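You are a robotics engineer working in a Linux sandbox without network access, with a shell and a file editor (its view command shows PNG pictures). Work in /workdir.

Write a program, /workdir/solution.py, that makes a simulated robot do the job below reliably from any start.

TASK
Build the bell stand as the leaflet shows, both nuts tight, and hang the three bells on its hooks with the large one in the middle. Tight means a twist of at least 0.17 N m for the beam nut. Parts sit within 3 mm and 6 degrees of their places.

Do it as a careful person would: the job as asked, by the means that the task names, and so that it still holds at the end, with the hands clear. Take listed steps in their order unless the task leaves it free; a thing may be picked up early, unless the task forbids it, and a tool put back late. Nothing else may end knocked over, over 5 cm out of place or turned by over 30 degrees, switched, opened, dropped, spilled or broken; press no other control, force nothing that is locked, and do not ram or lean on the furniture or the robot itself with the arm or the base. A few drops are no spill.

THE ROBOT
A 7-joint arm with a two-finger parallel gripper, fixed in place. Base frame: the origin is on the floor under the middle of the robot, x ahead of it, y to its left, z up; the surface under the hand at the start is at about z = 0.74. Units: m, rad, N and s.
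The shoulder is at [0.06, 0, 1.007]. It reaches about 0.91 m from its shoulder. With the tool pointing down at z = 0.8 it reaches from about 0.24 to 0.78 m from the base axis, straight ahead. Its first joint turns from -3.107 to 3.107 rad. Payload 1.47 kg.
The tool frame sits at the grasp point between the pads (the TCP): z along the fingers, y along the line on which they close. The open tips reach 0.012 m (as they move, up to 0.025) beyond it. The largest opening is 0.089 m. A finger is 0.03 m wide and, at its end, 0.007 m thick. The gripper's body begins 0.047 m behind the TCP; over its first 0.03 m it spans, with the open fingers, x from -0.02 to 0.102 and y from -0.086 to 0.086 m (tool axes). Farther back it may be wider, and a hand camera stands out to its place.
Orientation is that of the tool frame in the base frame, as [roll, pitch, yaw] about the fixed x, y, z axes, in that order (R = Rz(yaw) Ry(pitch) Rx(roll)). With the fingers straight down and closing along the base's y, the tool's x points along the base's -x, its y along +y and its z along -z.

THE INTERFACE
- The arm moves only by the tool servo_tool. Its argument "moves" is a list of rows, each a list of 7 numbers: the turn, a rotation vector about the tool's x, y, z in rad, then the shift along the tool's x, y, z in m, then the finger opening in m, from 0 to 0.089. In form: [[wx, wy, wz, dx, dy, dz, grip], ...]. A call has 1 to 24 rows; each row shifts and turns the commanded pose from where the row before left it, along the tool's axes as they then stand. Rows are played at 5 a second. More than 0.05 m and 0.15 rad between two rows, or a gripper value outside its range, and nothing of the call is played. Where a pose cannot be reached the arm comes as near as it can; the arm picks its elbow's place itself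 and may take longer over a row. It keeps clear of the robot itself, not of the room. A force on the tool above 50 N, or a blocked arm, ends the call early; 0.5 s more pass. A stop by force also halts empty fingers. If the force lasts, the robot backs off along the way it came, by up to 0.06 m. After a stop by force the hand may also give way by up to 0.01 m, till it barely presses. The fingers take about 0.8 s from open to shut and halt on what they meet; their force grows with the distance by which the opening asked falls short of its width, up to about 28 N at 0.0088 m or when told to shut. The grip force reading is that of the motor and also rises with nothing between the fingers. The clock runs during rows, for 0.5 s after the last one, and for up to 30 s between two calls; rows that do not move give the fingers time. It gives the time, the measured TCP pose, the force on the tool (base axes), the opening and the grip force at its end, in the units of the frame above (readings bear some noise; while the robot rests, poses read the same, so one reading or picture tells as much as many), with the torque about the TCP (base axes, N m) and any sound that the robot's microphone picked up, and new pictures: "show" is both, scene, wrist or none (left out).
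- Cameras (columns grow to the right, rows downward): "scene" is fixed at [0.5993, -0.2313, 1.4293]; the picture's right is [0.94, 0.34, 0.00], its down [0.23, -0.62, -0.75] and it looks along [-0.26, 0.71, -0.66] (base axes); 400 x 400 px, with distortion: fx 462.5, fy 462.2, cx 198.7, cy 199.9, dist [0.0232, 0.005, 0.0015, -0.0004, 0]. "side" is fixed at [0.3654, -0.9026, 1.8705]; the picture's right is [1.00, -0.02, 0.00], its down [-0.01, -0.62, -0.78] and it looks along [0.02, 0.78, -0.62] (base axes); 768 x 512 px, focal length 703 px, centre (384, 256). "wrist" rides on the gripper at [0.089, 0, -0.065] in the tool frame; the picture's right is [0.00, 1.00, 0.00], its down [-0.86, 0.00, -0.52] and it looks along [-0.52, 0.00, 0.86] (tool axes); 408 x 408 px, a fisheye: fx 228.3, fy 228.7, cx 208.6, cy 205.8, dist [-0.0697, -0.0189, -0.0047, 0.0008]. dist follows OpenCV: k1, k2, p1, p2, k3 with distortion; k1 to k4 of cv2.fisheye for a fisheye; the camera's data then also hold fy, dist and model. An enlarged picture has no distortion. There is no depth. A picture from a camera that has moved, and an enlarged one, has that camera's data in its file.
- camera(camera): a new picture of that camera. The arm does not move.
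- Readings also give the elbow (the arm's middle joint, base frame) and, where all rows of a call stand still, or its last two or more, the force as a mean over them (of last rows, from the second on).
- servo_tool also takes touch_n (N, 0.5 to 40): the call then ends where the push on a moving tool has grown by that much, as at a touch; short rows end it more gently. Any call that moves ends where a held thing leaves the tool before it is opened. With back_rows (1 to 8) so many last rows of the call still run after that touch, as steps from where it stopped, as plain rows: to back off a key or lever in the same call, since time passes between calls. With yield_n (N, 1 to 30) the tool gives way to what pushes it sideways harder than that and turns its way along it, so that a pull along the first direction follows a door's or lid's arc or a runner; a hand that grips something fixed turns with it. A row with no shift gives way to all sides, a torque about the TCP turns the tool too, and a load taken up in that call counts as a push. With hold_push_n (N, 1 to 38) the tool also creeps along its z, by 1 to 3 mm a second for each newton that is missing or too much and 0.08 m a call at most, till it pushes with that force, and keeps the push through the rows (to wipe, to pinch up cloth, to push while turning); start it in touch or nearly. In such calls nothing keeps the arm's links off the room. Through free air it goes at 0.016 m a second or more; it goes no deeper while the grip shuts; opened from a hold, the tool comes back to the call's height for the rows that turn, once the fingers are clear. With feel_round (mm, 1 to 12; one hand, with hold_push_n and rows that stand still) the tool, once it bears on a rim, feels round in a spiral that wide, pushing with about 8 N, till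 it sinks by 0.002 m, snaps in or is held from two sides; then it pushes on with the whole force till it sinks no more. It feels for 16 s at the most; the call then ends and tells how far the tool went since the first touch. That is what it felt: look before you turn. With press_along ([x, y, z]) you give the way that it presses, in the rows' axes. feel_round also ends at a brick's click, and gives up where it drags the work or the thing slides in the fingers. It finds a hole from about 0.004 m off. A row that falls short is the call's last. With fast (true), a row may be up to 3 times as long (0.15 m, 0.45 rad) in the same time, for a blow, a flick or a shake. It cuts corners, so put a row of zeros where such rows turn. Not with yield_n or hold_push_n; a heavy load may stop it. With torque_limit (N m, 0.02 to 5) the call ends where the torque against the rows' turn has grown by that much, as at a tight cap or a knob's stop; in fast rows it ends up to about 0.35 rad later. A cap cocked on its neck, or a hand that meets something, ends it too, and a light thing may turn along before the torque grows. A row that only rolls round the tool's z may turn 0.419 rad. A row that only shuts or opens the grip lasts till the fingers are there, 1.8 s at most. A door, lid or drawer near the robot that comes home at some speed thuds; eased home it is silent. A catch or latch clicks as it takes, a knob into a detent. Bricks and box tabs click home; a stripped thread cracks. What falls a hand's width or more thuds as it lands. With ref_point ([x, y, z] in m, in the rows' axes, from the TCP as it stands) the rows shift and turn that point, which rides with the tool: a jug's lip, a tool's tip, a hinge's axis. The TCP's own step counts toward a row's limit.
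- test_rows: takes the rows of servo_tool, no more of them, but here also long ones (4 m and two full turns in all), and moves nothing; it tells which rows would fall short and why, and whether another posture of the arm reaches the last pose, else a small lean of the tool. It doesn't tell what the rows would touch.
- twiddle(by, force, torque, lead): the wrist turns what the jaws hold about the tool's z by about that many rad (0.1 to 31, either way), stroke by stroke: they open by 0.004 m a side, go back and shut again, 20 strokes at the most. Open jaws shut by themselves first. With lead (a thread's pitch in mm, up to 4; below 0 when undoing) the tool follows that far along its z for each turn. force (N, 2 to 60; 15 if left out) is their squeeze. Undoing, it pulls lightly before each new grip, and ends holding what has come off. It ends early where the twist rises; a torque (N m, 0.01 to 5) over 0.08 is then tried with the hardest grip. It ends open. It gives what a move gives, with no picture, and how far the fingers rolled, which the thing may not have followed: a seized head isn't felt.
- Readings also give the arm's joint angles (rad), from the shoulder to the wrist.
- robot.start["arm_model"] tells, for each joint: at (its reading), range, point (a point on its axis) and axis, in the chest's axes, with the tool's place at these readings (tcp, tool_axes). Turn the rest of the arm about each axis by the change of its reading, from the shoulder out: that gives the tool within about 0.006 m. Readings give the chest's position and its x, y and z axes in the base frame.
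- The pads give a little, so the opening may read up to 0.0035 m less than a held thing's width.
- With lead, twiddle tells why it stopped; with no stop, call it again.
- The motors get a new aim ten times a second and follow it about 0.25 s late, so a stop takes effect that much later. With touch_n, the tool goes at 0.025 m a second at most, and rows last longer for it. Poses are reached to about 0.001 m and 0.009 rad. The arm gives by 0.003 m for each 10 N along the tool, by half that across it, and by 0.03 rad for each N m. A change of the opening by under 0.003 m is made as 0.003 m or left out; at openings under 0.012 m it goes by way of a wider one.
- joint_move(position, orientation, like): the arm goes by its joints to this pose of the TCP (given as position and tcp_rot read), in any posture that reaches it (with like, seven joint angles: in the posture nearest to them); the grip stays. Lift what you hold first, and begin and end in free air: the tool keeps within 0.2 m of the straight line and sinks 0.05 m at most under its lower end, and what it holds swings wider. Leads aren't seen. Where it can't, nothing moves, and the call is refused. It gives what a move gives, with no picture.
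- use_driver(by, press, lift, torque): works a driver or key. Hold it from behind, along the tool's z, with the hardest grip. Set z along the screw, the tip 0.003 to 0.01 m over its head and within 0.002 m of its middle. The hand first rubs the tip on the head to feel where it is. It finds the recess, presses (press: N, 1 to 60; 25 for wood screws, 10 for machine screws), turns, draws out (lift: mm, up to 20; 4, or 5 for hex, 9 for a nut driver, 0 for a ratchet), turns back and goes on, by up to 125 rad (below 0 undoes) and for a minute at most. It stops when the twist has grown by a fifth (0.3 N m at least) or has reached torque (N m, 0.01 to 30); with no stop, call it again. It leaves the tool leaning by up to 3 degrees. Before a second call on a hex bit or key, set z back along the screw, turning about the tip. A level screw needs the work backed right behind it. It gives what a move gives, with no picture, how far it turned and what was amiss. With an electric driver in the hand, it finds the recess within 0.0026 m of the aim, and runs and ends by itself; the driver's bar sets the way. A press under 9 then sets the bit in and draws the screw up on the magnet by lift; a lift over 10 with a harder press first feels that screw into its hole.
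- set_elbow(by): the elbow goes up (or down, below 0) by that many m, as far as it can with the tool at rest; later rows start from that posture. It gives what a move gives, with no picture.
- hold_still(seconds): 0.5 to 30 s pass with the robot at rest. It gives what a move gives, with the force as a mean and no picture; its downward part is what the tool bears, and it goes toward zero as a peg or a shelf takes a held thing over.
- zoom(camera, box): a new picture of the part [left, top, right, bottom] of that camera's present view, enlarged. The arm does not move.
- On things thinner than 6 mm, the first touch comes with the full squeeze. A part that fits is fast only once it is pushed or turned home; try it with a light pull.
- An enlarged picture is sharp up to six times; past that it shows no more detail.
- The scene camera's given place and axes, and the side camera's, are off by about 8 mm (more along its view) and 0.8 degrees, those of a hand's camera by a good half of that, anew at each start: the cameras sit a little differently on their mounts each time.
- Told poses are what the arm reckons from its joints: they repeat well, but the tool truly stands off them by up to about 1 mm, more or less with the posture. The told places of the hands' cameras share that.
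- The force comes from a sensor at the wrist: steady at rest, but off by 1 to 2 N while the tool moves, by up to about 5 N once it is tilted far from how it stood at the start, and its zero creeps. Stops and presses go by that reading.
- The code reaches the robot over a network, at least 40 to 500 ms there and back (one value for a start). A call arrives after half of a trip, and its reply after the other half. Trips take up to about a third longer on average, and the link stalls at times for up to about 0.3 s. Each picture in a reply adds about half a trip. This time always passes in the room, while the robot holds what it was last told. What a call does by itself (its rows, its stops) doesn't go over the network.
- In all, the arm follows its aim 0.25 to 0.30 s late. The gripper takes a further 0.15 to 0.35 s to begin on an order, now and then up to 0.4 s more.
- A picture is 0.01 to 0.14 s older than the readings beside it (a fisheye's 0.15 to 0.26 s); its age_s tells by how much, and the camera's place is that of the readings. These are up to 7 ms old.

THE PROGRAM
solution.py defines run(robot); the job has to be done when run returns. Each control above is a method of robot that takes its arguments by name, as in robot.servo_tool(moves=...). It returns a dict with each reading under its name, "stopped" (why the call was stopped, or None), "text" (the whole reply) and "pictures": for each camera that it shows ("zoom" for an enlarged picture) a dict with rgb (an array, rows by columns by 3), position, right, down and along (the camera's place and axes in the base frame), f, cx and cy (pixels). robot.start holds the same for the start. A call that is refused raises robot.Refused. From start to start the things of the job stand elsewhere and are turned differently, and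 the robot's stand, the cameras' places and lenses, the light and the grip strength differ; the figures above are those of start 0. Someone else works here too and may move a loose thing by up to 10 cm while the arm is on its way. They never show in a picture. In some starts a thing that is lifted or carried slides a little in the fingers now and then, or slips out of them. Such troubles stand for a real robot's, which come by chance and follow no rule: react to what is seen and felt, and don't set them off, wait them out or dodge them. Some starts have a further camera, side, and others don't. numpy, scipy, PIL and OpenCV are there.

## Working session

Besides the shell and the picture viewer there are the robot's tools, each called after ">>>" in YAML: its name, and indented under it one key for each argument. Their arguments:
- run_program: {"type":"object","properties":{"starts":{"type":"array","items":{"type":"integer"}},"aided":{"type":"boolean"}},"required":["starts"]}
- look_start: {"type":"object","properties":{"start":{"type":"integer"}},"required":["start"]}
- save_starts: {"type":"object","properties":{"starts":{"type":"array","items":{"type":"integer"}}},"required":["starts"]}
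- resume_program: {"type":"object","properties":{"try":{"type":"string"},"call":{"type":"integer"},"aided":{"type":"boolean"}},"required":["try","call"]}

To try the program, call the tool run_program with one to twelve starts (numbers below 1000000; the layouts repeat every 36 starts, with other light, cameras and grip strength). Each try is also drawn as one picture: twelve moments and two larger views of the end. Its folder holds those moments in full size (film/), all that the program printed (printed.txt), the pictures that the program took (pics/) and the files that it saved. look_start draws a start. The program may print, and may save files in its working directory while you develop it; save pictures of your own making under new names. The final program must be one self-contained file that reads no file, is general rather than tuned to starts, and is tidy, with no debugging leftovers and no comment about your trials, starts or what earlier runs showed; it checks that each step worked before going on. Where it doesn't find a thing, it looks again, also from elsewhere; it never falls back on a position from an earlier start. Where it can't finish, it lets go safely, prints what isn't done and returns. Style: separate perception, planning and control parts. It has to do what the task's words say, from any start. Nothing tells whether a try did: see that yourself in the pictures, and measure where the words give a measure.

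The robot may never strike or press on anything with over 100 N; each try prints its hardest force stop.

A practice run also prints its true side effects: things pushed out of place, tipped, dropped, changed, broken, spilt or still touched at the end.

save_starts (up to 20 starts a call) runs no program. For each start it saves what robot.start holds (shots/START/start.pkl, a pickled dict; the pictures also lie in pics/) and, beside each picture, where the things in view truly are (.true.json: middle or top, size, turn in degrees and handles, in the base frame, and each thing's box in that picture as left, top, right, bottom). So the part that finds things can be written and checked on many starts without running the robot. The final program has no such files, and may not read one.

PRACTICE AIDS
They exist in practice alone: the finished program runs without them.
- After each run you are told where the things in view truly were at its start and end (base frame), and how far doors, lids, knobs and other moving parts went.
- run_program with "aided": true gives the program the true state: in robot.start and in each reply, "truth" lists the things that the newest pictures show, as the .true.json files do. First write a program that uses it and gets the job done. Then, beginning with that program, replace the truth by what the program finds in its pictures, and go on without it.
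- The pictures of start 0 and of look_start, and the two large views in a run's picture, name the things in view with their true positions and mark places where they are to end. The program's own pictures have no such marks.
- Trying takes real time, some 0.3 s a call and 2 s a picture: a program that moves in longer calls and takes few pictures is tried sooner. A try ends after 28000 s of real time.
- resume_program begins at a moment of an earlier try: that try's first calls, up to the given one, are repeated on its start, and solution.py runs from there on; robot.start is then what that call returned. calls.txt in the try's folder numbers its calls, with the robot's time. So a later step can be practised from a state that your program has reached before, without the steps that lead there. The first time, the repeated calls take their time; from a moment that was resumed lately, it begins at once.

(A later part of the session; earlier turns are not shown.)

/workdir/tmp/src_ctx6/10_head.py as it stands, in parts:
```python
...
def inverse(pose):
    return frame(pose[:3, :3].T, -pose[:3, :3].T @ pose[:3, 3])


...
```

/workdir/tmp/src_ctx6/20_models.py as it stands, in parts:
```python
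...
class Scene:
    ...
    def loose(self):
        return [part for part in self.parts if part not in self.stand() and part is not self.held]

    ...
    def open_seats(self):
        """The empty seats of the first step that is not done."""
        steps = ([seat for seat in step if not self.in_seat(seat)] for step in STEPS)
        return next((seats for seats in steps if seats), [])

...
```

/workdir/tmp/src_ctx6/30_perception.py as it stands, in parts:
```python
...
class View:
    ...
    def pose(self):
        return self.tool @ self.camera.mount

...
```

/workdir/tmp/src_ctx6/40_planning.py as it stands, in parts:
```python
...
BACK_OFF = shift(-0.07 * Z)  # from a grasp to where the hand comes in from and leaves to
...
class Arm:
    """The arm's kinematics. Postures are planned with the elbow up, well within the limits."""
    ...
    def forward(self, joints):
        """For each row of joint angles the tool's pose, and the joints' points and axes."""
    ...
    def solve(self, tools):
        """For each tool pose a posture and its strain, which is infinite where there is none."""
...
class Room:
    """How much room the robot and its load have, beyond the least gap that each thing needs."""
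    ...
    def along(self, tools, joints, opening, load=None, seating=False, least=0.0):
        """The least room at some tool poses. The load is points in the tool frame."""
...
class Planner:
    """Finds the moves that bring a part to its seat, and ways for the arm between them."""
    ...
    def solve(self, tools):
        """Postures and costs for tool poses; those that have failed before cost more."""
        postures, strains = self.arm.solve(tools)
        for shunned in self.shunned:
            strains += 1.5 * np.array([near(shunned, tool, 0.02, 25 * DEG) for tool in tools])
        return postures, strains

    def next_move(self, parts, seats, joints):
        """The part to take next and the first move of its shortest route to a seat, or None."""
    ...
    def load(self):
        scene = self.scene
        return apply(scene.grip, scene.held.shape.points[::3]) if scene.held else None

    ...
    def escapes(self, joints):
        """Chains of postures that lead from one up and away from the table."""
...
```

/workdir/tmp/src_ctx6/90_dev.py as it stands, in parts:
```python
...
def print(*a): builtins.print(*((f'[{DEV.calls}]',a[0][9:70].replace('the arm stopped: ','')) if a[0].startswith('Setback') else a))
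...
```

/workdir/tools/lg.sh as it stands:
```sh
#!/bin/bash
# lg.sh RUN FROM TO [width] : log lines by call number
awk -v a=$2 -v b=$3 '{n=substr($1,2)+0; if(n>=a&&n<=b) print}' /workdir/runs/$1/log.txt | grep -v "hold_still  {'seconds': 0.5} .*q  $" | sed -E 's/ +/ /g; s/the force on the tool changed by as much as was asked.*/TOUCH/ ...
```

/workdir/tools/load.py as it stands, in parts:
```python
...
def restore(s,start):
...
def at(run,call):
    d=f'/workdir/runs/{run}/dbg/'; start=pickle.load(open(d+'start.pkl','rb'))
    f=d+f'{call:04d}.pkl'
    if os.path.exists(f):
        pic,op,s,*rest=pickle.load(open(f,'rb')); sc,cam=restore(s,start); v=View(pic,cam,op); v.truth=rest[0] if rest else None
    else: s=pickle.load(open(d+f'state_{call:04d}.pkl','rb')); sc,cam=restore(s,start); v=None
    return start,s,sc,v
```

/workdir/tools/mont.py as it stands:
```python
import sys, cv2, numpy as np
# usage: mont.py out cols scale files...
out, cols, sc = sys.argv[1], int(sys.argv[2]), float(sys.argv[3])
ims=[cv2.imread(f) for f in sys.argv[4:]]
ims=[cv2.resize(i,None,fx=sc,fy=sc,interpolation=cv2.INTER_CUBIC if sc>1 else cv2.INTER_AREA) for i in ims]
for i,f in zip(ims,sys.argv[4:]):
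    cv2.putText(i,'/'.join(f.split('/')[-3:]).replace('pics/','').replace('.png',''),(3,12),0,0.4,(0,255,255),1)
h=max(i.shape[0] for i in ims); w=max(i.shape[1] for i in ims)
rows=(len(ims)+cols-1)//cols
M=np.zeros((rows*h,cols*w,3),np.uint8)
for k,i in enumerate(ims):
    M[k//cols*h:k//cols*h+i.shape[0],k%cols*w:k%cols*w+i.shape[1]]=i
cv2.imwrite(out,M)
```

View /workdir/runs/022_start2/film.png

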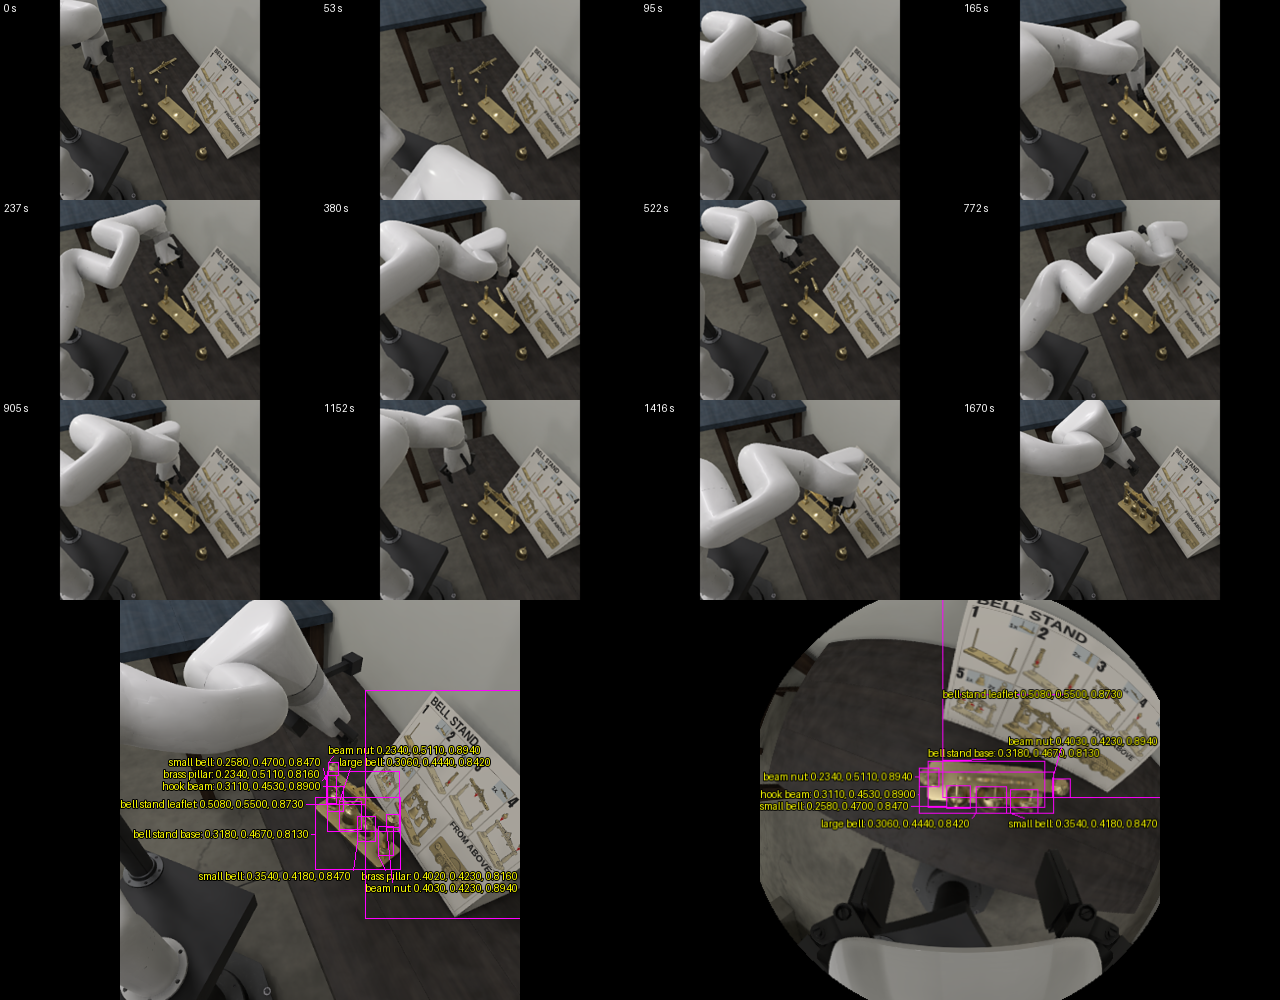

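```bash
cd /workdir && tools/lg.sh 022_start3 160 425 200 | grep -E "PLAN|NUDGE|EXAMINE|raise|touch|hold_push|fit|scan|LOW|ONWARD|identify" | head -70; tools/lg.sh 022_start3 838 885 200 | grep -E "PLAN|NUDGE|EXAMINE|raise|touch|hold_push|fit|scan|LOW|ONWARD|identify|servo" | head -30; python3 tools/mont.py tmp/m.png 4 1 runs/022_start3/dbg/0210_ex*.jpg runs/022_start3/dbg/0255_ex*.jpg runs/022_start3/dbg/0422_ex*.jpg runs/022_start3/dbg/0841_ex*.jpg
```

```text
[162 279s] scan gone [] missing [] 0.1s
[163 279s] fit nut [ 0.89 429.5 ] moved [-0.3 0.2 0.5] [-0. -0. -0.] [0.0992,0.5922,0.7572] yaw 149.7 tilt 0.0 ERR [0.2,0.2,0.2] true yaw -30.0 tilt 0
[165 284s] servo_tool 10 {'touch_n': 4.0} [0.0988,0.5923,0.7678] F [0.1,0.1,1.1] T [-0.01,0.01,0.0] w 0.0391 0.1 q 
[167 288s] servo_tool 5 {'touch_n': 12.0} [0.0991,0.5922,0.7878] F [-0.1,-0.3,0.0] T [0.05,-0.03,0.0] w 0.0249 24.8 q 
[169 289s] fit nut held [ 0.97 221.6 ] moved [ 0. -0.1 0.2] [-0.2 -0.1 -0.2] [0.0995,0.5924,0.7771] yaw 149.6 tilt 0.2 ERR [0.5,0.4,1.1] true yaw -30.0 tilt 0
[169 289s] LOW [1,1,1,1,1,1,1,1,1,1,1,1,1,1,1,1,1,1,1,1,1,1,1,1,1,1,10,11,12,15,16,16,17,17,17] 0.3s
[173 301s] scan gone [] missing [] 0.1s
[174 301s] fit base [ 0.96 309. ] moved [-0.2 0.3 0.2] [-0. -0. -0.] [0.239,0.325,0.8132] yaw 164.0 tilt 0.1 ERR [-0.0,0.0,0.2] true yaw 164.0 tilt 0
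[175 301s] fit nut held [ 0.96 198.5 ] [0.07,0.96] moved [-3.9 -0.1 12.1] [ 0.3 -0.2 0.1] [0.3341,0.298,0.9121] yaw -76.0 tilt 0.2 ERR [-0.9,-0.0,1.1] true yaw 97.0 tilt 0
[175 301s] ONWARD [0.434 0.248 0.74 ] cost 2.9 0.2s
[175 301s] LOW [17,17,16,16,14,9,8,8,8,8,8,8,7,2] 0.2s
[176 308s] raise the arm stopped: stopped in row 18: the held thing left the tool; the commanded pose is now the measured one
[178 313s] servo_tool 15 {'touch_n': 12.0} [0.4318,0.2508,0.8724] F [0.1,-0.2,0.8] T [0.04,0.0,0.0] w 0.0 19.0 q [0.24,0.06,0.35,2.26,-0.02,0.82,-1.74] 
[193 336s] EXAMINE nut 0.13 4 0.9 [0.4328,0.249,0.757] yaw -143.7 tilt 0.0 ERR [-0.2,-1.0,-0.0] true yaw 67.0 tilt 0 rel [-207. 20. 16.] 4.1s
[210 368s] EXAMINE nut 0.02 4 0.79 [0.4328,0.2493,0.757] yaw -0.6 tilt 0.0 ERR [-0.2,-0.7,-0.0] true yaw 67.0 tilt 0 rel [-207. 19. 16.] 3.2s
[210 368s] PLAN nut [0.433 0.249 0.757] 25 lean 0 -> first nut lean 0 cost 1.6 0.2s
[215 379s] scan gone [] missing [] 0.1s
[216 379s] fit nut [ 0.89 432.3 ] moved [ 0.3 -0.1 -0. ] [ 0. -0. 0.] [0.4331,0.2492,0.757] yaw -0.6 tilt 0.0 ERR [0.1,-0.8,-0.0] true yaw 67.0 tilt 0
[218 384s] servo_tool 10 {'touch_n': 4.0} [0.4334,0.2496,0.7676] F [0.5,0.0,1.2] T [-0.01,0.07,0.01] w 0.0388 0.1 q 
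[220 388s] servo_tool 5 {'touch_n': 12.0} [0.4331,0.2491,0.7875] F [0.4,0.2,-0.1] T [-0.03,0.06,0.0] w 0.0249 24.5 q 
[222 389s] fit nut held [ 0.96 226.9 ] moved [-0.3 -0.2 0.2] [ 0.1 -0.3 -0.1] [0.4333,0.2488,0.7768] yaw -0.3 tilt 0.1 ERR [0.3,-0.2,0.8] true yaw 67.0 tilt 0
[222 389s] LOW [1,1,1,1,1,1,1,1,1,1,1,1,1,1,1,1,5,5,5,5,9,9,9,9,9,9,10,16,16,17,17,17] 0.4s
[224 399s] raise the arm stopped: stopped in row 13: the held thing left the tool; the commanded pose is now the measured one
[226 404s] servo_tool 14 {'touch_n': 12.0} [0.4141,0.2644,0.8844] F [0.1,0.0,1.1] T [0.01,0.01,0.0] w 0.0 19.6 q [0.17,0.02,0.48,2.28,-0.01,0.85,-1.04] 
[241 429s] EXAMINE nut 0.13 4 0.85 [0.4383,0.2694,0.7503] yaw 4.8 tilt 124.5 ERR [0.3,-0.6,-0.7] true yaw -33.0 tilt 123 rel [-207. -2. 10.] 4.3s
[255 458s] EXAMINE nut 0.02 4 0.64 [0.4385,0.2694,0.7505] yaw 4.8 tilt 120.9 ERR [0.5,-0.6,-0.5] true yaw -33.0 tilt 123 rel [-207. -2. 10.] 2.9s
[259 465s] identify [0.44 0.268 0.76 ] ('nut','[0.4384,0.2698,0.7501] yaw 4.9 tilt 123.0 ERR [0.4,-0.2,-0.9] true yaw -33.0 tilt 123',array([ 0.91,176. ]))
[259 465s] scan gone [] missing [] 0.4s
[259 465s] PLAN nut [-0.004 0.548 0.752] 25 lean 30 -> [0.167 0.548 0.742] lean -50 cost 4.4 0.4s
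[264 476s] scan gone [] missing [] 0.1s
[265 476s] fit nut [ 1. 201.] moved [-0.2 0.1 0.6] [ 0.1 0.5 -0.5] [-0.0043,0.5475,0.7523] yaw -10.5 tilt 92.4 ERR [-0.3,-0.5,0.3] true yaw -10.0 tilt 93
[267 481s] servo_tool 10 {'touch_n': 4.0} [0.0065,0.5459,0.7706] F [0.3,0.1,1.4] T [-0.05,-0.07,0.01] w 0.0384 0.0 q 
[269 485s] servo_tool 5 {'touch_n': 12.0} [0.0064,0.5452,0.7901] F [-0.2,-0.2,0.5] T [-0.01,-0.13,-0.02] w 0.0249 24.8 q 
[271 486s] fit nut held [ 0.99 163. ] moved [ 0.5 -0.2 0.5] [ 0.2 0. -0. ] [-0.004,0.5469,0.7717] yaw -10.4 tilt 92.4 ERR [-0.0,-0.1,-0.3] true yaw -5.0 tilt 93
[271 486s] LOW [1,1,1,1,1,1,1,1,1,1,1,3,3,3,2] 0.3s
[274 493s] scan gone [] missing [] 0.1s
[275 493s] fit nut held [ 0.99 50.1 ] moved [-0.1 0.1 0.1] [-0.1 -0.6 -0.1] [0.1708,0.5477,0.7779] yaw -9.8 tilt 11.4 ERR [-0.2,-0.3,0.9] true yaw 170.0 tilt 12
[277 497s] servo_tool 4 {'touch_n': 3.0} [0.1557,0.551,0.7732] F [2.6,1.7,0.7] T [-0.14,0.27,-0.23] w 0.0249 25.2 q stopped in row 4: TOUCH
[279 503s] servo_tool 15 {'touch_n': 12.0} [0.1026,0.5601,0.8189] F [2.2,1.1,0.1] T [-0.1,0.22,-0.17] w 0.0391 0.0 q 
[281 504s] fit nut [ 1. 191.7] moved [-0.7 -0.2 0.2] [0. 0. 0.] [0.1674,0.5485,0.7572] yaw -9.9 tilt 0.0 ERR [-0.6,-0.5,0.2] true yaw 170.0 tilt 0
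[281 504s] PLAN nut [0.167 0.549 0.757] 25 lean 0 -> first nut lean 0 cost 1.7 0.1s
[285 509s] scan gone [] missing [] 0.1s
[286 509s] fit nut [ 0.88 434.5 ] [0.88,0.89,0.89] moved [ 0.4 -0. -0.2] [-0. -0. 0.] [0.1679,0.5485,0.757] yaw -9.9 tilt 0.0 ERR [-0.1,-0.5,-0.0] true yaw 170.0 tilt 0
[288 514s] servo_tool 10 {'touch_n': 4.0} [0.1681,0.5479,0.7671] F [0.7,0.4,1.4] T [-0.05,0.11,0.01] w 0.0391 0.0 q 
[290 518s] servo_tool 5 {'touch_n': 12.0} [0.1677,0.5482,0.7879] F [0.4,0.3,0.0] T [-0.04,0.06,0.0] w 0.0249 24.9 q 
[292 519s] fit nut held [ 0.96 227. ] moved [ 0.1 -0.2 0.2] [ 0.3 -0.1 0.1] [0.1675,0.5479,0.7771] yaw -9.8 tilt 0.3 ERR [-0.5,-0.1,1.1] true yaw 170.0 tilt 0
[292 519s] LOW [1,1,1,1,1,1,1,1,1,1,1,1,1,1,1,1,1,1,1,1,1,1,1,1,1,5,8,11,12,15,16,16,17,17,17,17] 0.3s
[297 537s] scan gone [] missing [] 0.1s
[298 537s] fit base [ 0.97 199.2 ] moved [ 0.4 -0.7 -0.4] [-0. 0. 0.] [0.2394,0.3243,0.8128] yaw 164.0 tilt 0.0 ERR [0.4,-0.7,-0.2] true yaw 164.0 tilt 0
[299 537s] fit nut held [ 0.94 202.7 ] moved [-0.1 -0. 0.1] [ 0. 0. -0.] [0.3293,0.2985,0.9256] yaw 148.9 tilt 0.3 ERR [0.3,-0.5,0.6] true yaw -31.0 tilt 0
[304 546s] servo_tool 4 {'touch_n': 5.0} [0.3304,0.2985,0.9113] F [0.4,0.7,0.8] T [-0.01,0.08,0.02] w 0.0249 25.4 q [1.87,-0.28,-1.0,2.37,-0.28,0.95,2.22] stopped in row 4: TOUCH
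[307 551s] servo_tool 7 {'touch_n': 3.0} [0.3303,0.2985,0.9112] F [0.1,0.0,0.3] T [-0.07,0.06,-0.02] w 0.0249 24.8 q [1.77,-0.25,-0.91,2.37,-0.24,0.94,2.56] stopped in row 5: TOUCH
[309 556s] servo_tool 14 {'touch_n': 12.0} [0.3308,0.2981,0.9817] F [0.3,0.5,0.9] T [-0.08,0.04,-0.01] w 0.0388 0.1 q [1.74,-0.35,-0.82,2.23,-0.27,1.17,2.61] 
[311 558s] fit nut [ 0.83 283.2 ] [0.83,0.85,0.84,0.87,0.86] moved [ 0. -0.2 -0.6] [0. 0.1 0. ] [0.3307,0.298,0.9006] yaw 149.0 tilt 0.1 ERR [0.7,-1.0,0.6] true yaw -53.0 tilt 0
[314 562s] fit nut [ 0.88 274.2 ] moved [-0. 0.4 0.1] [-0. -0.1 0. ] [0.3307,0.2983,0.9007] yaw 149.0 tilt 0.0 ERR [0.7,-0.7,0.7] true yaw -53.0 tilt 0
[317 567s] servo_tool 10 {'touch_n': 4.0} [0.3309,0.2985,0.9102] F [0.5,0.2,1.1] T [-0.03,0.07,-0.01] w 0.0391 0.1 q 
[324 797s] servo_tool 14 {'touch_n': 12.0} [0.3301,0.2986,0.9742] F [0.4,0.5,0.9] T [-0.08,0.07,-0.01] w 0.038 0.0 q [0.46,-0.24,0.35,2.26,0.1,1.11,-0.14] 
[326 798s] fit nut [ 0.82 218.3 ] [0.82,0.83,0.83,0.83,0.82] moved [-0. 0.3 1.2] [ 0. -0. 0.] [0.3306,0.2986,0.8948] yaw 149.0 tilt 0.0 ERR [0.6,-0.4,0.8] true yaw -62.0 tilt 0
[326 798s] PLAN nut [0.438 0.27 0.75 ] 25 lean 0 -> [0.455 0.257 0.76 ] lean 0 cost 6.6 0.9s
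[330 804s] scan gone [] missing [] 0.1s
[331 804s] fit nut [ 0.99 209. ] moved [ 0.3 -0.1 0.4] [-0. 0.1 -0.2] [0.4387,0.2697,0.7504] yaw 4.6 tilt 123.1 ERR [0.7,-0.3,-0.6] true yaw -33.0 tilt 123
[347 832s] EXAMINE nut 0.13 4 0.6 [0.4323,0.2676,0.7587] yaw -100.5 tilt 14.7 ERR [-5.7,-2.4,7.7] true yaw -33.0 tilt 123 rel [-201. 1. 19.] 5.5s
[361 861s] EXAMINE nut 0.02 4 0.89 [0.4383,0.2694,0.7503] yaw 4.7 tilt 123.1 ERR [0.3,-0.6,-0.7] true yaw -33.0 tilt 123 rel [-206. -2. 10.] 3.6s
[361 861s] PLAN nut [0.438 0.269 0.75 ] 25 lean 0 -> [0.455 0.256 0.76 ] lean 0 cost 7.5 1.0s
[367 876s] scan gone [] missing [] 0.1s
[368 876s] fit nut [ 0.98 211. ] moved [0.6 0.1 0.1] [-0. 0. -0.1] [0.4389,0.2695,0.7504] yaw 4.6 tilt 123.1 ERR [0.9,-0.5,-0.6] true yaw -33.0 tilt 123
[370 881s] servo_tool 10 {'touch_n': 4.0} [0.434,0.2692,0.7662] F [0.3,0.4,0.9] T [-0.07,0.04,0.01] w 0.0391 0.0 q 
[372 885s] servo_tool 5 {'touch_n': 12.0} [0.4343,0.2689,0.7862] F [0.0,0.6,0.0] T [-0.09,0.0,-0.02] w 0.0249 24.7 q 
[374 886s] fit nut held [ 0.99 156. ] moved [-1.1 -0.2 0.7] [0. 1.6 0.3] [0.439,0.269,0.7695] yaw 4.3 tilt 121.5 ERR [1.0,-0.0,-0.5] true yaw -33.0 tilt 123
[374 886s] LOW [1,1,1,1,1,1,1,1,1,1,1,1,1,2] 0.3s
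[841 1764s] EXAMINE nut 0.02 4 0.92 [0.4635,0.2437,0.7503] yaw -54.8 tilt 123.0 ERR [0.5,-0.3,-0.7] true yaw -93.0 tilt 123 rel [-238. 16. 10.] 2.8s
[841 1764s] PLAN nut [0.464 0.244 0.75 ] 25 lean 60 -> [0.464 0.24 0.742] lean -51 cost 6.1 0.2s
[842 1769s] servo_tool 3 [0.5196,0.146,0.9096] F [1.06,0.46,1.13] T [-0.15,0.06,0.11] w 0.0388 0.1 q 
[845 1772s] scan gone [] missing [] 0.1s
[846 1772s] fit nut [ 0.94 205. ] moved [-0.1 0.1 0.3] [ 0. 0. -0.2] [0.4634,0.2438,0.7506] yaw -55.0 tilt 123.0 ERR [0.4,-0.2,-0.4] true yaw -93.0 tilt 123
[847 1774s] servo_tool 2 [0.4969,0.1957,0.7897] F [1.5,0.6,1.0] T [-0.17,0.03,0.2] w 0.0388 0.0 q 
[848 1777s] servo_tool 10 {'touch_n': 4.0} [0.4744,0.2276,0.7674] F [1.7,0.5,1.2] T [-0.19,0.03,0.22] w 0.0388 0.1 q 
[849 1779s] servo_tool 3 [0.4747,0.2271,0.7676] F [1.75,0.42,1.42] T [-0.16,0.04,0.23] w 0.0236 24.4 q 
[850 1780s] servo_tool 5 {'touch_n': 12.0} [0.4751,0.2273,0.7775] F [1.4,0.4,1.0] T [-0.16,0.03,0.18] w 0.0 20.4 q stopped in row 3: the held thing left the tool; the commanded pose is now the measure
[852 1782s] fit nut held BAD [ 0. 87.] [0.0,0.08,0.08,0.0,0.33,0.0,0.32,0.0] moved [-0.2 0. -0. ] [-0. -0.1 0. ] [0.4641,0.2429,0.7608] yaw -54.8 tilt 122.9 ERR [16.1,-27.1,8.8] true yaw 125.0 tilt 93
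[852 1782s] raise the nut has left the hand
[853 1786s] servo_tool 15 {'touch_n': 12.0} [0.5096,0.1776,0.8129] F [1.7,0.8,1.5] T [-0.24,0.02,0.25] w 0.0 20.4 q 
[855 1790s] servo_tool 3 [0.4925,0.1937,0.9414] F [1.05,0.54,0.83] T [-0.12,0.1,0.05] w 0.0887 0.1 q 
[867 1808s] EXAMINE nut 0.13 4 0.75 [0.4474,0.2691,0.7523] yaw -147.6 tilt 92.7 ERR [-0.6,-0.9,0.3] true yaw 125.0 tilt 93 rel [-215. -4. 12.] 4.1s
[881 1835s] EXAMINE nut 0.02 4 0.93 [0.4473,0.2691,0.7523] yaw -147.6 tilt 93.7 ERR [-0.7,-0.9,0.3] true yaw 125.0 tilt 93 rel [-215. -4. 12.] 2.6s
[881 1835s] PLAN nut [0.447 0.269 0.752] 25 lean 45 -> [0.447 0.244 0.74 ] lean -49 cost 5.4 0.2s
[882 1840s] servo_tool 3 [0.391,0.3663,0.9099] F [1.96,2.07,0.65] T [-0.19,0.24,-0.27] w 0.0384 0.0 q 
[882 1840s] raise no clear path was found
[883 1843s] PLAN nut [0.447 0.269 0.752] 25 lean 45 -> [0.447 0.244 0.74 ] lean -49 cost 6.9 0.2s
[883 1843s] raise no clear path was found
[883 1843s] PLAN nut [0.447 0.269 0.752] 25 lean 45 -> [0.447 0.244 0.74 ] lean -49 cost 8.4 0.2s
[883 1843s] raise no clear path was found
[883 1843s] PLAN nut [0.447 0.269 0.752] 25 lean 45 -> [0.447 0.244 0.74 ] lean -49 cost 9.9 0.2s
[883 1843s] raise no clear path was found
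[883 1843s] PLAN nut [0.447 0.269 0.752] 25 lean 45 -> [0.447 0.244 0.74 ] lean -49 cost 11.4 0.2s
[883 1843s] raise no clear path was found
[883 1843s] PLAN nut [0.447 0.269 0.752] 25 lean 45 -> [0.447 0.244 0.74 ] lean -49 cost 12.9 0.2s
[883 1843s] raise no clear path was found
[883 1843s] PLAN nut [0.447 0.269 0.752] 25 lean 45 -> [0.447 0.244 0.74 ] lean -49 cost 14.4 0.2s
[883 1843s] raise no clear path was found
```

View /workdir/tmp/m.png

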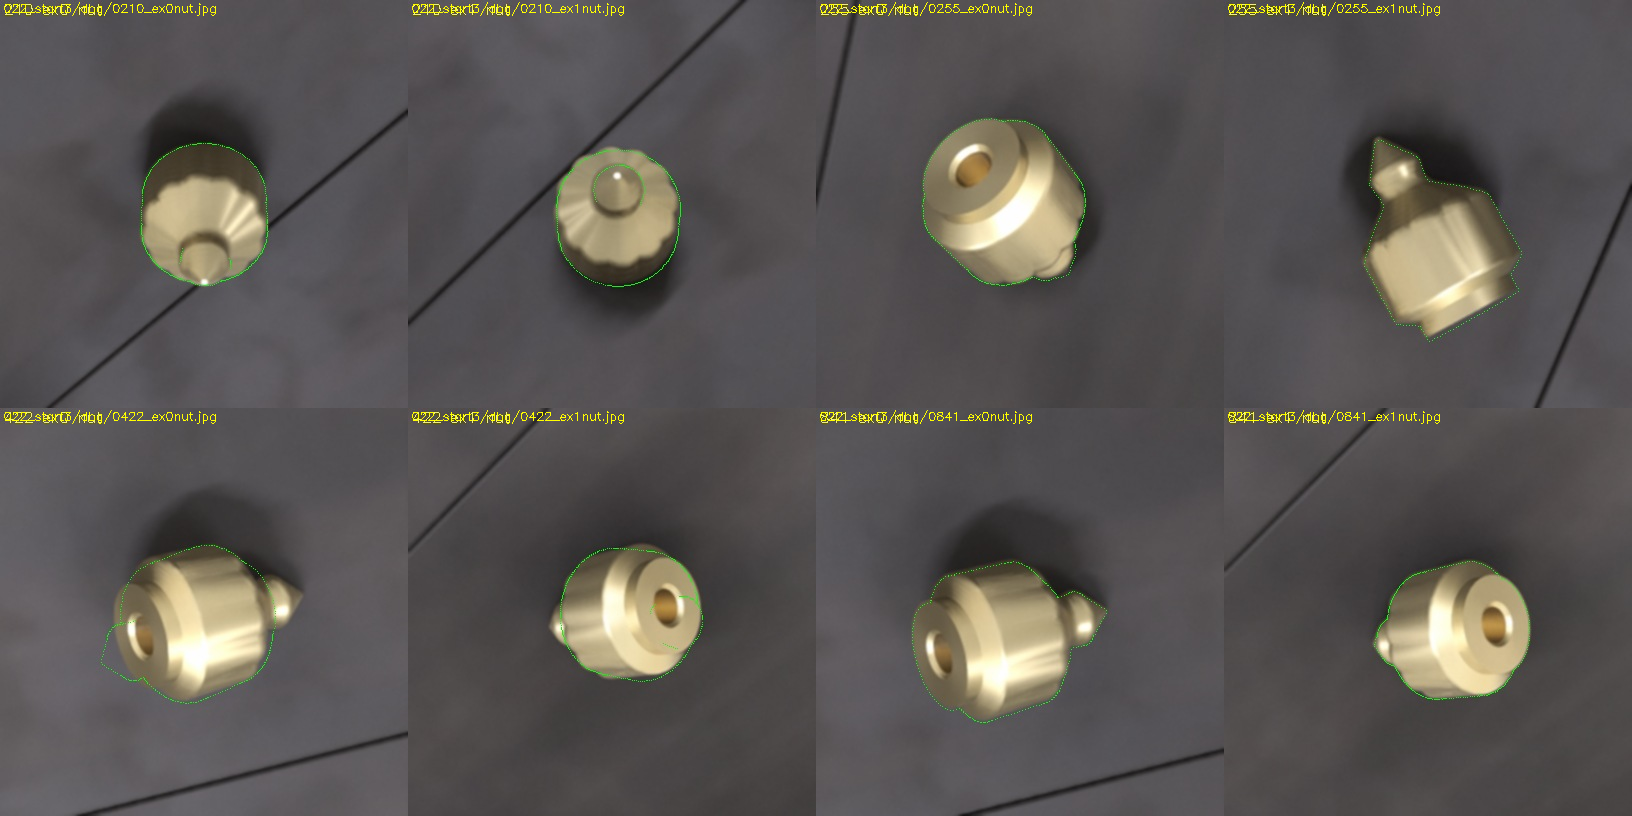

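```bash
cd /workdir && export OPENBLAS_NUM_THREADS=1 && tools/lg.sh 022_start3 326 348 200 | grep -vE "hold_still" | head -12;  tools/lg.sh 022_start3 374 470 170 | grep -E "PLAN|NUDGE|EXAMINE|raise|touch|hold_push|fit|scan|LOW|ONWARD|identify|STEP" | head -30; cat > tmp/t2.py <<'E'
exec(open('/workdir/tools/load.py').read())
st,s,sc,v=at('022_start3',881)
s=pickle.load(open('/workdir/runs/022_start3/dbg/state_0881.pkl','rb')); sc,_=restore(s,st)
arm=Arm(st); pl=Planner(sc,arm); j=s['joints']
part,m=pl.next_move([p for p in sc.loose() if p.kind=='nut'],sc.open_seats(),j)
tool=part.pose@inverse(m.grasp.grip)@BACK_OFF
q,_=arm.solve([tool]); print(j,q, tool[:3,3])
room=Room(sc,arm)
f=lambda P:room.along(arm.forward(P)[0],P,.039,None,least=-1)
print('start',f(j[None]),'goal',f(q))
for ch in pl.escapes(q[0]):
    P=[q[0],*ch]
    print(len(ch),[round(f(np.linspace(a,b,30))*1e3,1) for a,b in zip(P,P[1:])])
for ch in pl.escapes(j):
    P=[j,*ch]
    print(len(ch),[round(f(np.linspace(a,b,30))*1e3,1) for a,b in zip(P,P[1:])])
E
python3 tmp/t2.py
```

```text
[326 798s] fit nut [ 0.82 218.3 ] [0.82,0.83,0.83,0.83,0.82] moved [-0. 0.3 1.2] [ 0. -0. 0.] [0.3306,0.2986,0.8948] yaw 149.0 tilt 0.0 ERR [0.6,-0.4,0.8] true yaw -62.0 tilt 0
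[326 798s] STEP ['second nut']
[326 798s] PLAN nut [0.438 0.27 0.75 ] 25 lean 0 -> [0.455 0.257 0.76 ] lean 0 cost 6.6 0.9s
[327 802s] joint_move [0.4336,0.2695,0.8959] F [0.4,0.5,0.8] T [-0.07,0.06,0.01] w 0.038 0.0 q [0.51,0.06,0.12,2.19,-0.01,0.9,0.54] 
[328 803s] joint_move [0.4332,0.2691,0.8361] F [0.6,0.3,0.9] T [-0.04,0.1,-0.01] w 0.038 0.1 q [0.62,0.16,0.01,2.26,0.0,0.72,0.53] 
[330 804s] scan gone [] missing [] 0.1s
[331 804s] fit nut [ 0.99 209. ] moved [ 0.3 -0.1 0.4] [-0. 0.1 -0.2] [0.4387,0.2697,0.7504] yaw 4.6 tilt 123.1 ERR [0.7,-0.3,-0.6] true yaw -33.0 tilt 123
[331 804s] STEP ['second nut']
[332 806s] joint_move [0.4406,0.2697,0.9478] F [0.7,0.4,1.3] T [-0.06,0.13,-0.01] w 0.038 0.1 q [0.62,-0.04,0.01,2.16,-0.06,0.95,0.67] 
[333 809s] servo_tool 3 [0.4403,0.2696,0.947] F [0.48,0.51,0.8] T [-0.08,0.08,-0.01] w 0.0887 0.1 q 
[336 813s] joint_move [0.4089,0.2708,0.9435] F [0.7,0.3,0.6] T [-0.04,0.12,-0.02] w 0.0887 0.0 q [0.69,-0.14,0.01,2.29,-0.13,0.88,-0.79] 
[337 816s] joint_move [0.3776,0.2693,0.9374] F [0.8,0.5,0.5] T [-0.07,0.13,-0.03] w 0.0887 0.1 q [0.77,-0.25,-0.01,2.43,-0.2,0.81,-2.25] 
[374 886s] fit nut held [ 0.99 156. ] moved [-1.1 -0.2 0.7] [0. 1.6 0.3] [0.439,0.269,0.7695] yaw 4.3 tilt 121.5 ERR [1.0,-0.0,-0.5] true yaw -33.0 tilt 123
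[374 886s] LOW [1,1,1,1,1,1,1,1,1,1,1,1,1,2] 0.3s
[377 892s] scan gone [] missing [] 0.1s
[378 892s] fit nut held [ 0.99 153. ] moved [ 0.1 -0. -0.1] [ 0. -0.2 -0.1] [0.4642,0.244,0.7708] yaw -55.4 tilt 123.2 ERR [1.2,-0.0,-0.2] true yaw -91.0 tilt 124
[380 896s] servo_tool 4 {'touch_n': 3.0} [0.461,0.2474,0.7668] F [0.5,0.4,0.3] T [-0.07,0.07,0.0] w 0.0249 25.4 q stopped in row 4: TOUCH
[382 902s] servo_tool 15 {'touch_n': 12.0} [0.4622,0.2466,0.8371] F [0.4,0.7,0.6] T [-0.1,0.05,0.0] w 0.0388 0.0 q 
[384 903s] fit nut [ 0.99 206. ] moved [ 0.5 -0.9 0.1] [-0. -0. 0.3] [0.4639,0.2435,0.7505] yaw -55.1 tilt 123.2 ERR [0.9,-0.5,-0.5] true yaw -93.0 tilt 123
[384 903s] STEP ['second nut']
[384 903s] PLAN nut [0.464 0.243 0.75 ] 25 lean 60 -> [0.464 0.24 0.742] lean -51 cost 7.6 0.2s
[389 913s] scan gone [] missing [] 0.1s
[390 913s] fit nut [ 0.91 206. ] moved [-0.5 0.1 0.1] [-0. -0. 0.] [0.4635,0.2436,0.7506] yaw -55.1 tilt 123.1 ERR [0.5,-0.4,-0.4] true yaw -93.0 tilt 123
[390 913s] STEP ['second nut']
[404 936s] EXAMINE nut 0.13 4 0.72 [0.4618,0.2456,0.7592] yaw -88.6 tilt 26.4 ERR [-1.2,1.6,8.2] true yaw -93.0 tilt 123 rel [-235. 14. 19.] 5.4s
[422 974s] EXAMINE nut 0.02 4 0.54 [0.4581,0.251,0.7587] yaw 149.0 tilt 40.8 ERR [-4.9,7.0,7.7] true yaw -93.0 tilt 123 rel [-230. 10. 19.] 3.6s
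[426 983s] identify [0.466 0.247 0.76 ] ('nut','[0.4635,0.2442,0.7499] yaw -55.0 tilt 123.0 ERR [0.5,0.2,-1.1] true yaw -93.0 tilt 123',array([ 0.98,162. ]))
[426 983s] scan gone [] missing [] 0.4s
[426 983s] STEP ['second nut']
[426 983s] PLAN nut [0.464 0.244 0.75 ] 25 lean 60 -> [0.464 0.241 0.742] lean -51 cost 7.0 0.2s
[431 993s] scan gone [] missing [] 0.1s
[432 993s] fit nut [ 0.94 207. ] moved [-0. -0.2 0.4] [-0. -0. -0.1] [0.4635,0.2439,0.7504] yaw -55.1 tilt 123.0 ERR [0.5,-0.1,-0.6] true yaw -93.0 tilt 123
[432 993s] STEP ['second nut']
[446 1017s] EXAMINE nut 0.13 4 0.7 [0.4617,0.2456,0.7592] yaw -81.7 tilt 26.2 ERR [-1.3,1.6,8.2] true yaw -93.0 tilt 123 rel [-235. 14. 19.] 5.0s
[464 1054s] EXAMINE nut 0.02 4 0.55 [0.458,0.2512,0.7584] yaw 151.9 tilt 44.2 ERR [-5.0,7.2,7.4] true yaw -93.0 tilt 123 rel [-230. 10. 18.] 3.7s
[468 1064s] identify [0.466 0.246 0.76 ] ('nut','[0.4634,0.2438,0.7499] yaw -55.0 tilt 123.0 ERR [0.4,-0.2,-1.1] true yaw -93.0 tilt 123',array([ 0.96,164. ]))
[468 1064s] scan gone [] missing [] 0.5s
[468 1064s] STEP ['second nut']
[468 1064s] PLAN nut [0.463 0.244 0.75 ] 25 lean 60 -> [0.464 0.24 0.742] lean -51 cost 7.0 0.3s
[ 1.098  0.414  0.002  1.731 -0.572  1.449  2.349] [[ 0.6728  0.198   0.      2.9609  0.105  -0.8027  0.0024]] [0.3938 0.2351 0.8192]
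start 0.03 goal 0.008790197007651664
0 []
1 [np.float64(2.7)]
1 [np.float64(-1.0)]
1 [np.float64(-1.0)]
1 [np.float64(-1.0)]
2 [np.float64(-1.0), 30.0]
0 []
1 [30.0]
1 [30.0]
1 [30.0]
1 [30.0]
1 [30.0]
2 [30.0, 30.0]
```

```bash
cd /workdir && tools/lg.sh 022_start2 672 745 210 | grep -vE "hold_still|scan gone" | head -70
```

```text
[673 1524s] fit large bell [ 0.98 392.2 ] moved [-0.8 -1.1 0.3] [ 0. 0. -0.2] [0.4816,0.3084,0.7749] yaw 66.8 tilt 0.1 ERR [-0.4,0.4,-0.1] true yaw 67.0 tilt 0
[674 1525s] servo_tool 2 [0.4696,0.3129,0.8561] F [-0.7,-0.6,0.1] T [0.08,-0.12,0.02] w 0.0397 0.0 q 
[675 1528s] servo_tool 10 {'touch_n': 4.0} [0.4777,0.3095,0.8113] F [-0.5,-0.5,-0.1] T [0.08,-0.07,0.02] w 0.0397 0.1 q 
[676 1530s] servo_tool 3 [0.4774,0.3103,0.8115] F [-0.46,-0.66,-0.16] T [0.12,-0.12,0.01] w 0.0257 28.2 q 
[676 1530s] STEP held ['large bell','first small bell']
[677 1531s] servo_tool 5 {'touch_n': 12.0} [0.4773,0.31,0.8316] F [-0.5,-0.6,-1.9] T [0.09,-0.09,0.02] w 0.0257 27.6 q 
[679 1532s] fit large bell held [ 0.88 298.1 ] moved [ 0.3 0.2 -0. ] [ 0.2 0.2 -0.3] [0.4821,0.3084,0.7951] yaw 66.9 tilt 0.0 ERR [0.1,0.4,-0.9] true yaw 67.0 tilt 0
[679 1532s] LOW [1,1,1,1,1,1,1,1,1,1,1,1,6,6,7,8,8,8,8,7,6,6,8] 0.4s
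[680 1538s] servo_tool 24 [0.2741,0.3856,0.8701] F [-0.4,-0.7,-1.8] T [0.12,-0.07,-0.01] w 0.0227 28.0 q [0.69,-0.06,0.38,2.46,0.04,0.56,-0.04] 
[681 1539s] servo_tool 1 [0.2744,0.3851,0.8895] F [-0.4,-0.6,-1.4] T [0.08,-0.06,0.0] w 0.0227 27.7 q [0.69,-0.1,0.38,2.44,0.06,0.62,-0.06] 
[684 1540s] fit base [ 0.89 296.4 ] moved [ 0.1 -0.3 0.2] [-0. -0. 0.3] [0.3184,0.4668,0.8127] yaw 152.3 tilt 0.0 ERR [0.4,-0.2,-0.3] true yaw -28.0 tilt 0
[685 1540s] fit large bell held BAD [ 0.09 259.5 ] [0.09,0.1,0.43,0.38,0.39,0.12,0.14,0.34] moved [ 0.6 0.7 -2.6] [-0.6 -2.2 -0.1] [0.2778,0.3904,0.8554] yaw 152.2 tilt 2.2 ERR [-3.2,-6.6,15.4] true yaw 150.0 t
[685 1540s] ONWARD large bell cost 2.2 0.0s
[685 1540s] LOW [6,8] 0.3s
[686 1542s] servo_tool 2 [0.2754,0.3852,0.8892] F [-0.5,-0.7,-1.5] T [0.08,-0.08,0.0] w 0.0227 28.1 q [0.68,-0.1,0.38,2.44,0.06,0.62,-0.07] 
[689 1544s] fit base [ 0.9 295.5] moved [-0.2 -0. -0.1] [ 0. 0. -0.1] [0.3182,0.4667,0.8126] yaw 152.3 tilt 0.0 ERR [0.2,-0.3,-0.4] true yaw -28.0 tilt 0
[690 1544s] fit large bell held BAD [ 0.08 249.5 ] [0.08,0.1,0.42,0.38,0.38,0.12,0.16,0.35] moved [ 0.3 0.5 -1.6] [-0.4 -1.5 -0.1] [0.2781,0.3899,0.8546] yaw 152.2 tilt 1.5 ERR [-3.9,-7.1,14.6] true yaw 150.0 t
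[691 1546s] servo_tool 3 [0.2867,0.4075,0.8893] F [-0.6,-0.7,-1.5] T [0.11,-0.1,-0.02] w 0.0227 27.8 q [0.68,-0.02,0.39,2.35,0.01,0.63,-0.02] 
[692 1547s] servo_tool 6 {'touch_n': 3.0} [0.293,0.4211,0.888] F [-1.8,-1.4,-2.3] T [0.05,-0.06,-0.01] w 0.0227 27.6 q [0.68,0.04,0.39,2.3,-0.02,0.64,0.0] stopped in row 6: TOUCH
[692 1547s] raise the large bell met something on its way to the hook
[694 1551s] servo_tool 9 {'touch_n': 12.0} [0.2759,0.386,0.8918] F [-0.3,-0.4,-1.8] T [0.08,-0.05,-0.02] w 0.0227 28.1 q [0.68,-0.1,0.38,2.43,0.06,0.63,-0.07] 
[694 1551s] STEP held ['large bell','first small bell']
[696 1552s] fit large bell held BAD [ 0.09 252.9 ] [0.09,0.09,0.38,0.36,0.35,0.13,0.15,0.39] moved [-0.8 0.4 0. ] [-0.3 -0.9 -0.1] [0.2786,0.3904,0.8553] yaw 152.3 tilt 1.0 ERR [-4.4,-8.6,12.3] true yaw 150.0 t
[696 1552s] ONWARD large bell cost 3.7 0.0s
[696 1552s] LOW [6,8] 0.3s
[697 1554s] servo_tool 2 [0.276,0.3856,0.8917] F [-0.2,-0.7,-1.6] T [0.09,-0.03,0.01] w 0.0227 27.8 q [0.68,-0.1,0.38,2.43,0.06,0.63,-0.07] 
[700 1555s] fit base [ 0.92 278.2 ] moved [-0.1 0.3 0. ] [ 0. 0. -0.1] [0.3181,0.467,0.8127] yaw 152.2 tilt 0.0 ERR [0.1,-0.0,-0.3] true yaw -28.0 tilt 0
[701 1555s] fit large bell held BAD [ 0.08 252.3 ] [0.08,0.09,0.39,0.36,0.37,0.13,0.14,0.41] moved [-0.8 0.3 0.4] [-0.2 -0.8 0.1] [0.2786,0.39,0.8551] yaw 152.2 tilt 0.8 ERR [-4.4,-9.0,12.1] true yaw 150.0 tilt
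[702 1557s] servo_tool 3 [0.2878,0.4091,0.892] F [-0.4,-0.3,-1.6] T [0.04,-0.07,-0.01] w 0.0227 28.1 q [0.67,-0.01,0.39,2.34,0.01,0.64,-0.02] 
[703 1558s] servo_tool 6 {'touch_n': 3.0} [0.2928,0.4186,0.8924] F [-0.7,-1.1,-1.4] T [0.07,-0.06,-0.01] w 0.0227 27.9 q [0.67,0.02,0.39,2.3,-0.01,0.65,-0.01] stopped in row 5: TOUCH
[703 1558s] raise the large bell met something on its way to the hook
[705 1562s] servo_tool 8 {'touch_n': 12.0} [0.275,0.3849,0.8894] F [-0.6,-0.6,-1.4] T [0.07,-0.11,0.0] w 0.0227 27.7 q [0.67,-0.1,0.39,2.44,0.06,0.62,-0.07] 
[705 1562s] STEP held ['large bell','first small bell']
[707 1563s] fit large bell held BAD [ 0.09 252.2 ] [0.09,0.1,0.35,0.26,0.35,0.12,0.31,0.37] moved [-2. 0.2 -1.3] [-0.2 -3. 0. ] [0.2776,0.3892,0.8539] yaw 152.2 tilt 3.0 ERR [-5.4,-9.8,13.9] true yaw 150.0 tilt
[707 1563s] ONWARD large bell cost 5.2 0.0s
[707 1563s] LOW [6,8] 0.3s
[708 1565s] servo_tool 2 [0.275,0.3848,0.8889] F [-0.7,-0.3,-1.2] T [0.02,-0.07,0.0] w 0.0227 27.8 q [0.67,-0.1,0.39,2.44,0.07,0.62,-0.07] 
[711 1566s] fit base [ 0.88 295.5 ] moved [0.4 0.1 0.1] [-0. -0. 0.1] [0.3184,0.467,0.8128] yaw 152.3 tilt 0.0 ERR [0.4,0.0,-0.2] true yaw -28.0 tilt 0
[712 1566s] fit large bell held BAD [ 0.08 256.5 ] [0.08,0.11,0.35,0.33,0.35,0.17,0.3,0.34] moved [-2.1 0.7 -0.9] [-0.6 -2.8 -0.1] [0.2776,0.3893,0.8534] yaw 152.4 tilt 2.9 ERR [-4.4,-9.7,13.4] true yaw 150.0 t
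[713 1568s] servo_tool 3 [0.2878,0.4079,0.8894] F [-0.5,-0.5,-1.4] T [0.07,-0.09,0.0] w 0.0227 28.1 q [0.66,-0.01,0.4,2.35,0.01,0.64,-0.03] 
[714 1570s] servo_tool 6 {'touch_n': 3.0} [0.2946,0.4203,0.8882] F [-0.8,-2.0,-2.5] T [0.04,-0.06,-0.01] w 0.0227 28.5 q [0.66,0.04,0.4,2.29,-0.02,0.64,-0.02] stopped in row 6: TOUCH
[714 1570s] raise the large bell met something on its way to the hook
[716 1573s] servo_tool 8 {'touch_n': 12.0} [0.2748,0.3863,0.8912] F [-0.7,-0.3,-1.5] T [0.02,-0.1,-0.02] w 0.0227 27.8 q [0.67,-0.1,0.39,2.44,0.07,0.63,-0.07] 
[716 1573s] STEP held ['large bell','first small bell']
[718 1574s] fit large bell held BAD [ 0.09 259.9 ] [0.09,0.09,0.34,0.33,0.35,0.14,0.32,0.39] moved [ 0.8 0.2 -0.1] [-0.2 0.8 0.1] [0.2776,0.3913,0.8549] yaw 152.3 tilt 0.9 ERR [-4.4,-9.7,12.9] true yaw 150.0 ti
[718 1574s] ONWARD [0.127 0.566 0.74 ] cost 7.9 0.2s
[718 1574s] LOW [6,6,6,6,6,6,6,4,2,1,1,1,1,1,1,1,1,2] 0.3s
[719 1580s] servo_tool 24 [0.1249,0.5596,0.8252] F [-0.3,-0.3,0.3] T [0.04,-0.09,-0.01] w 0.0227 28.3 q [1.01,0.45,0.48,1.99,-0.46,0.64,0.71] 
[720 1581s] servo_tool 1 [0.1246,0.563,0.8326] F [-0.3,-0.5,-1.4] T [0.07,-0.06,0.0] w 0.0227 27.5 q [1.01,0.44,0.49,1.97,-0.44,0.66,0.7] 
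[723 1582s] fit large bell held BAD [ 0.06 276.2 ] [0.06,0.06,0.44,0.45,0.44,0.09,0.14,0.27] moved [-1.2 -0. 0.8] [ 0.1 -0.5 -0. ] [0.1267,0.567,0.7953] yaw 152.4 tilt 0.6 ERR [-4.3,-8.0,12.3] true yaw 150.0 ti
[724 1584s] servo_tool 1 [0.1248,0.5636,0.8281] F [-0.5,-0.4,-1.3] T [0.06,-0.08,-0.01] w 0.0227 28.0 q [1.02,0.45,0.49,1.97,-0.45,0.65,0.71] 
[725 1585s] servo_tool 4 {'touch_n': 3.0} [0.125,0.5638,0.8253] F [-0.3,-0.6,0.3] T [0.05,-0.1,0.0] w 0.0227 27.8 q [1.02,0.46,0.48,1.97,-0.46,0.65,0.71] stopped in row 3: TOUCH
[726 1587s] servo_tool 3 [0.1251,0.5638,0.8253] F [-0.28,-0.51,0.16] T [0.07,-0.05,0.0] w 0.04 0.0 q [1.02,0.46,0.48,1.97,-0.46,0.65,0.71] 
[727 1590s] servo_tool 14 {'touch_n': 12.0} [0.119,0.5527,0.894] F [-0.3,-0.7,0.3] T [0.12,-0.06,0.0] w 0.04 0.1 q [0.96,0.3,0.56,1.97,-0.33,0.78,0.63] 
[729 1591s] fit large bell [ 0.99 434. ] [0.1,0.12,0.99] moved [3.7 7.9 0.1] [-0. 0. -3.] [0.1313,0.5756,0.775] yaw 149.4 tilt 0.0 ERR [0.3,-0.4,0.0] true yaw 150.0 tilt 0
[729 1591s] STEP ['large bell','first small bell']
[729 1591s] PLAN small bell [0.299 0.331 0.769] 26 lean 10 -> first small bell lean 10 cost 2.5 0.5s
[730 1594s] joint_move [0.252,0.4695,1.0066] F [-0.3,-0.6,0.2] T [0.09,-0.08,0.02] w 0.04 0.0 q [0.92,0.06,0.33,1.87,-0.17,1.16,0.63] 
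[731 1598s] joint_move [0.3075,0.3169,0.8649] F [-0.5,-0.5,0.1] T [0.08,-0.07,-0.02] w 0.04 0.0 q [0.72,-0.1,0.12,2.48,0.27,0.72,-1.48] 
[734 1599s] fit small bell [ 0.96 341. ] moved [ 0.9 -0.7 1.2] [ 0. -0. 0.2] [0.2997,0.33,0.7701] yaw 31.7 tilt 0.1 ERR [-0.3,-0.0,0.1] true yaw 32.0 tilt 0
[735 1600s] servo_tool 2 [0.3051,0.3196,0.8422] F [-0.5,-0.5,0.2] T [0.08,-0.08,-0.03] w 0.04 0.0 q 
[736 1603s] servo_tool 10 {'touch_n': 4.0} [0.3014,0.3272,0.7975] F [-0.4,-0.6,-0.1] T [0.1,-0.08,-0.01] w 0.04 0.1 q 
[737 1605s] servo_tool 3 [0.302,0.3264,0.7977] F [-0.22,-0.64,0.14] T [0.07,-0.08,-0.01] w 0.0257 28.3 q 
[737 1605s] STEP held ['large bell','first small bell']
[738 1607s] servo_tool 5 {'touch_n': 12.0} [0.3013,0.3265,0.8178] F [-0.3,-0.6,-0.8] T [0.08,-0.08,-0.01] w 0.0257 27.7 q 
[740 1608s] fit small bell held [ 0.97 317.8 ] moved [0.5 0.2 0.4] [0.1 0.2 0.2] [0.2992,0.3304,0.79] yaw 31.6 tilt 0.2 ERR [0.2,0.4,-0.0] true yaw 32.0 tilt 0
[740 1608s] LOW [1,1,3,4,4,4,4,5,5,6,6,6,6,6,9] 0.3s
[741 1612s] servo_tool 16 [0.2267,0.4118,0.887] F [-0.4,-0.4,-0.9] T [0.07,-0.07,-0.01] w 0.0257 28.4 q [0.83,-0.08,0.36,2.43,0.02,0.62,0.08] 
[744 1613s] fit base [ 0.87 318.2 ] [0.87,0.86,0.87] moved [-0.2 -0.4 -0.3] [-0. 0. -0.] [0.3183,0.4666,0.8125] yaw 152.3 tilt 0.0 ERR [0.3,-0.4,-0.5] true yaw -28.0 tilt 0
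[745 1613s] fit small bell held [ 0.95 321.8 ] moved [-0. 0. 0.1] [ 0.1 0.1 -0.1] [0.2292,0.4156,0.8588] yaw -27.2 tilt 0.3 ERR [0.2,0.6,-0.2] true yaw -27.0 tilt 0
```

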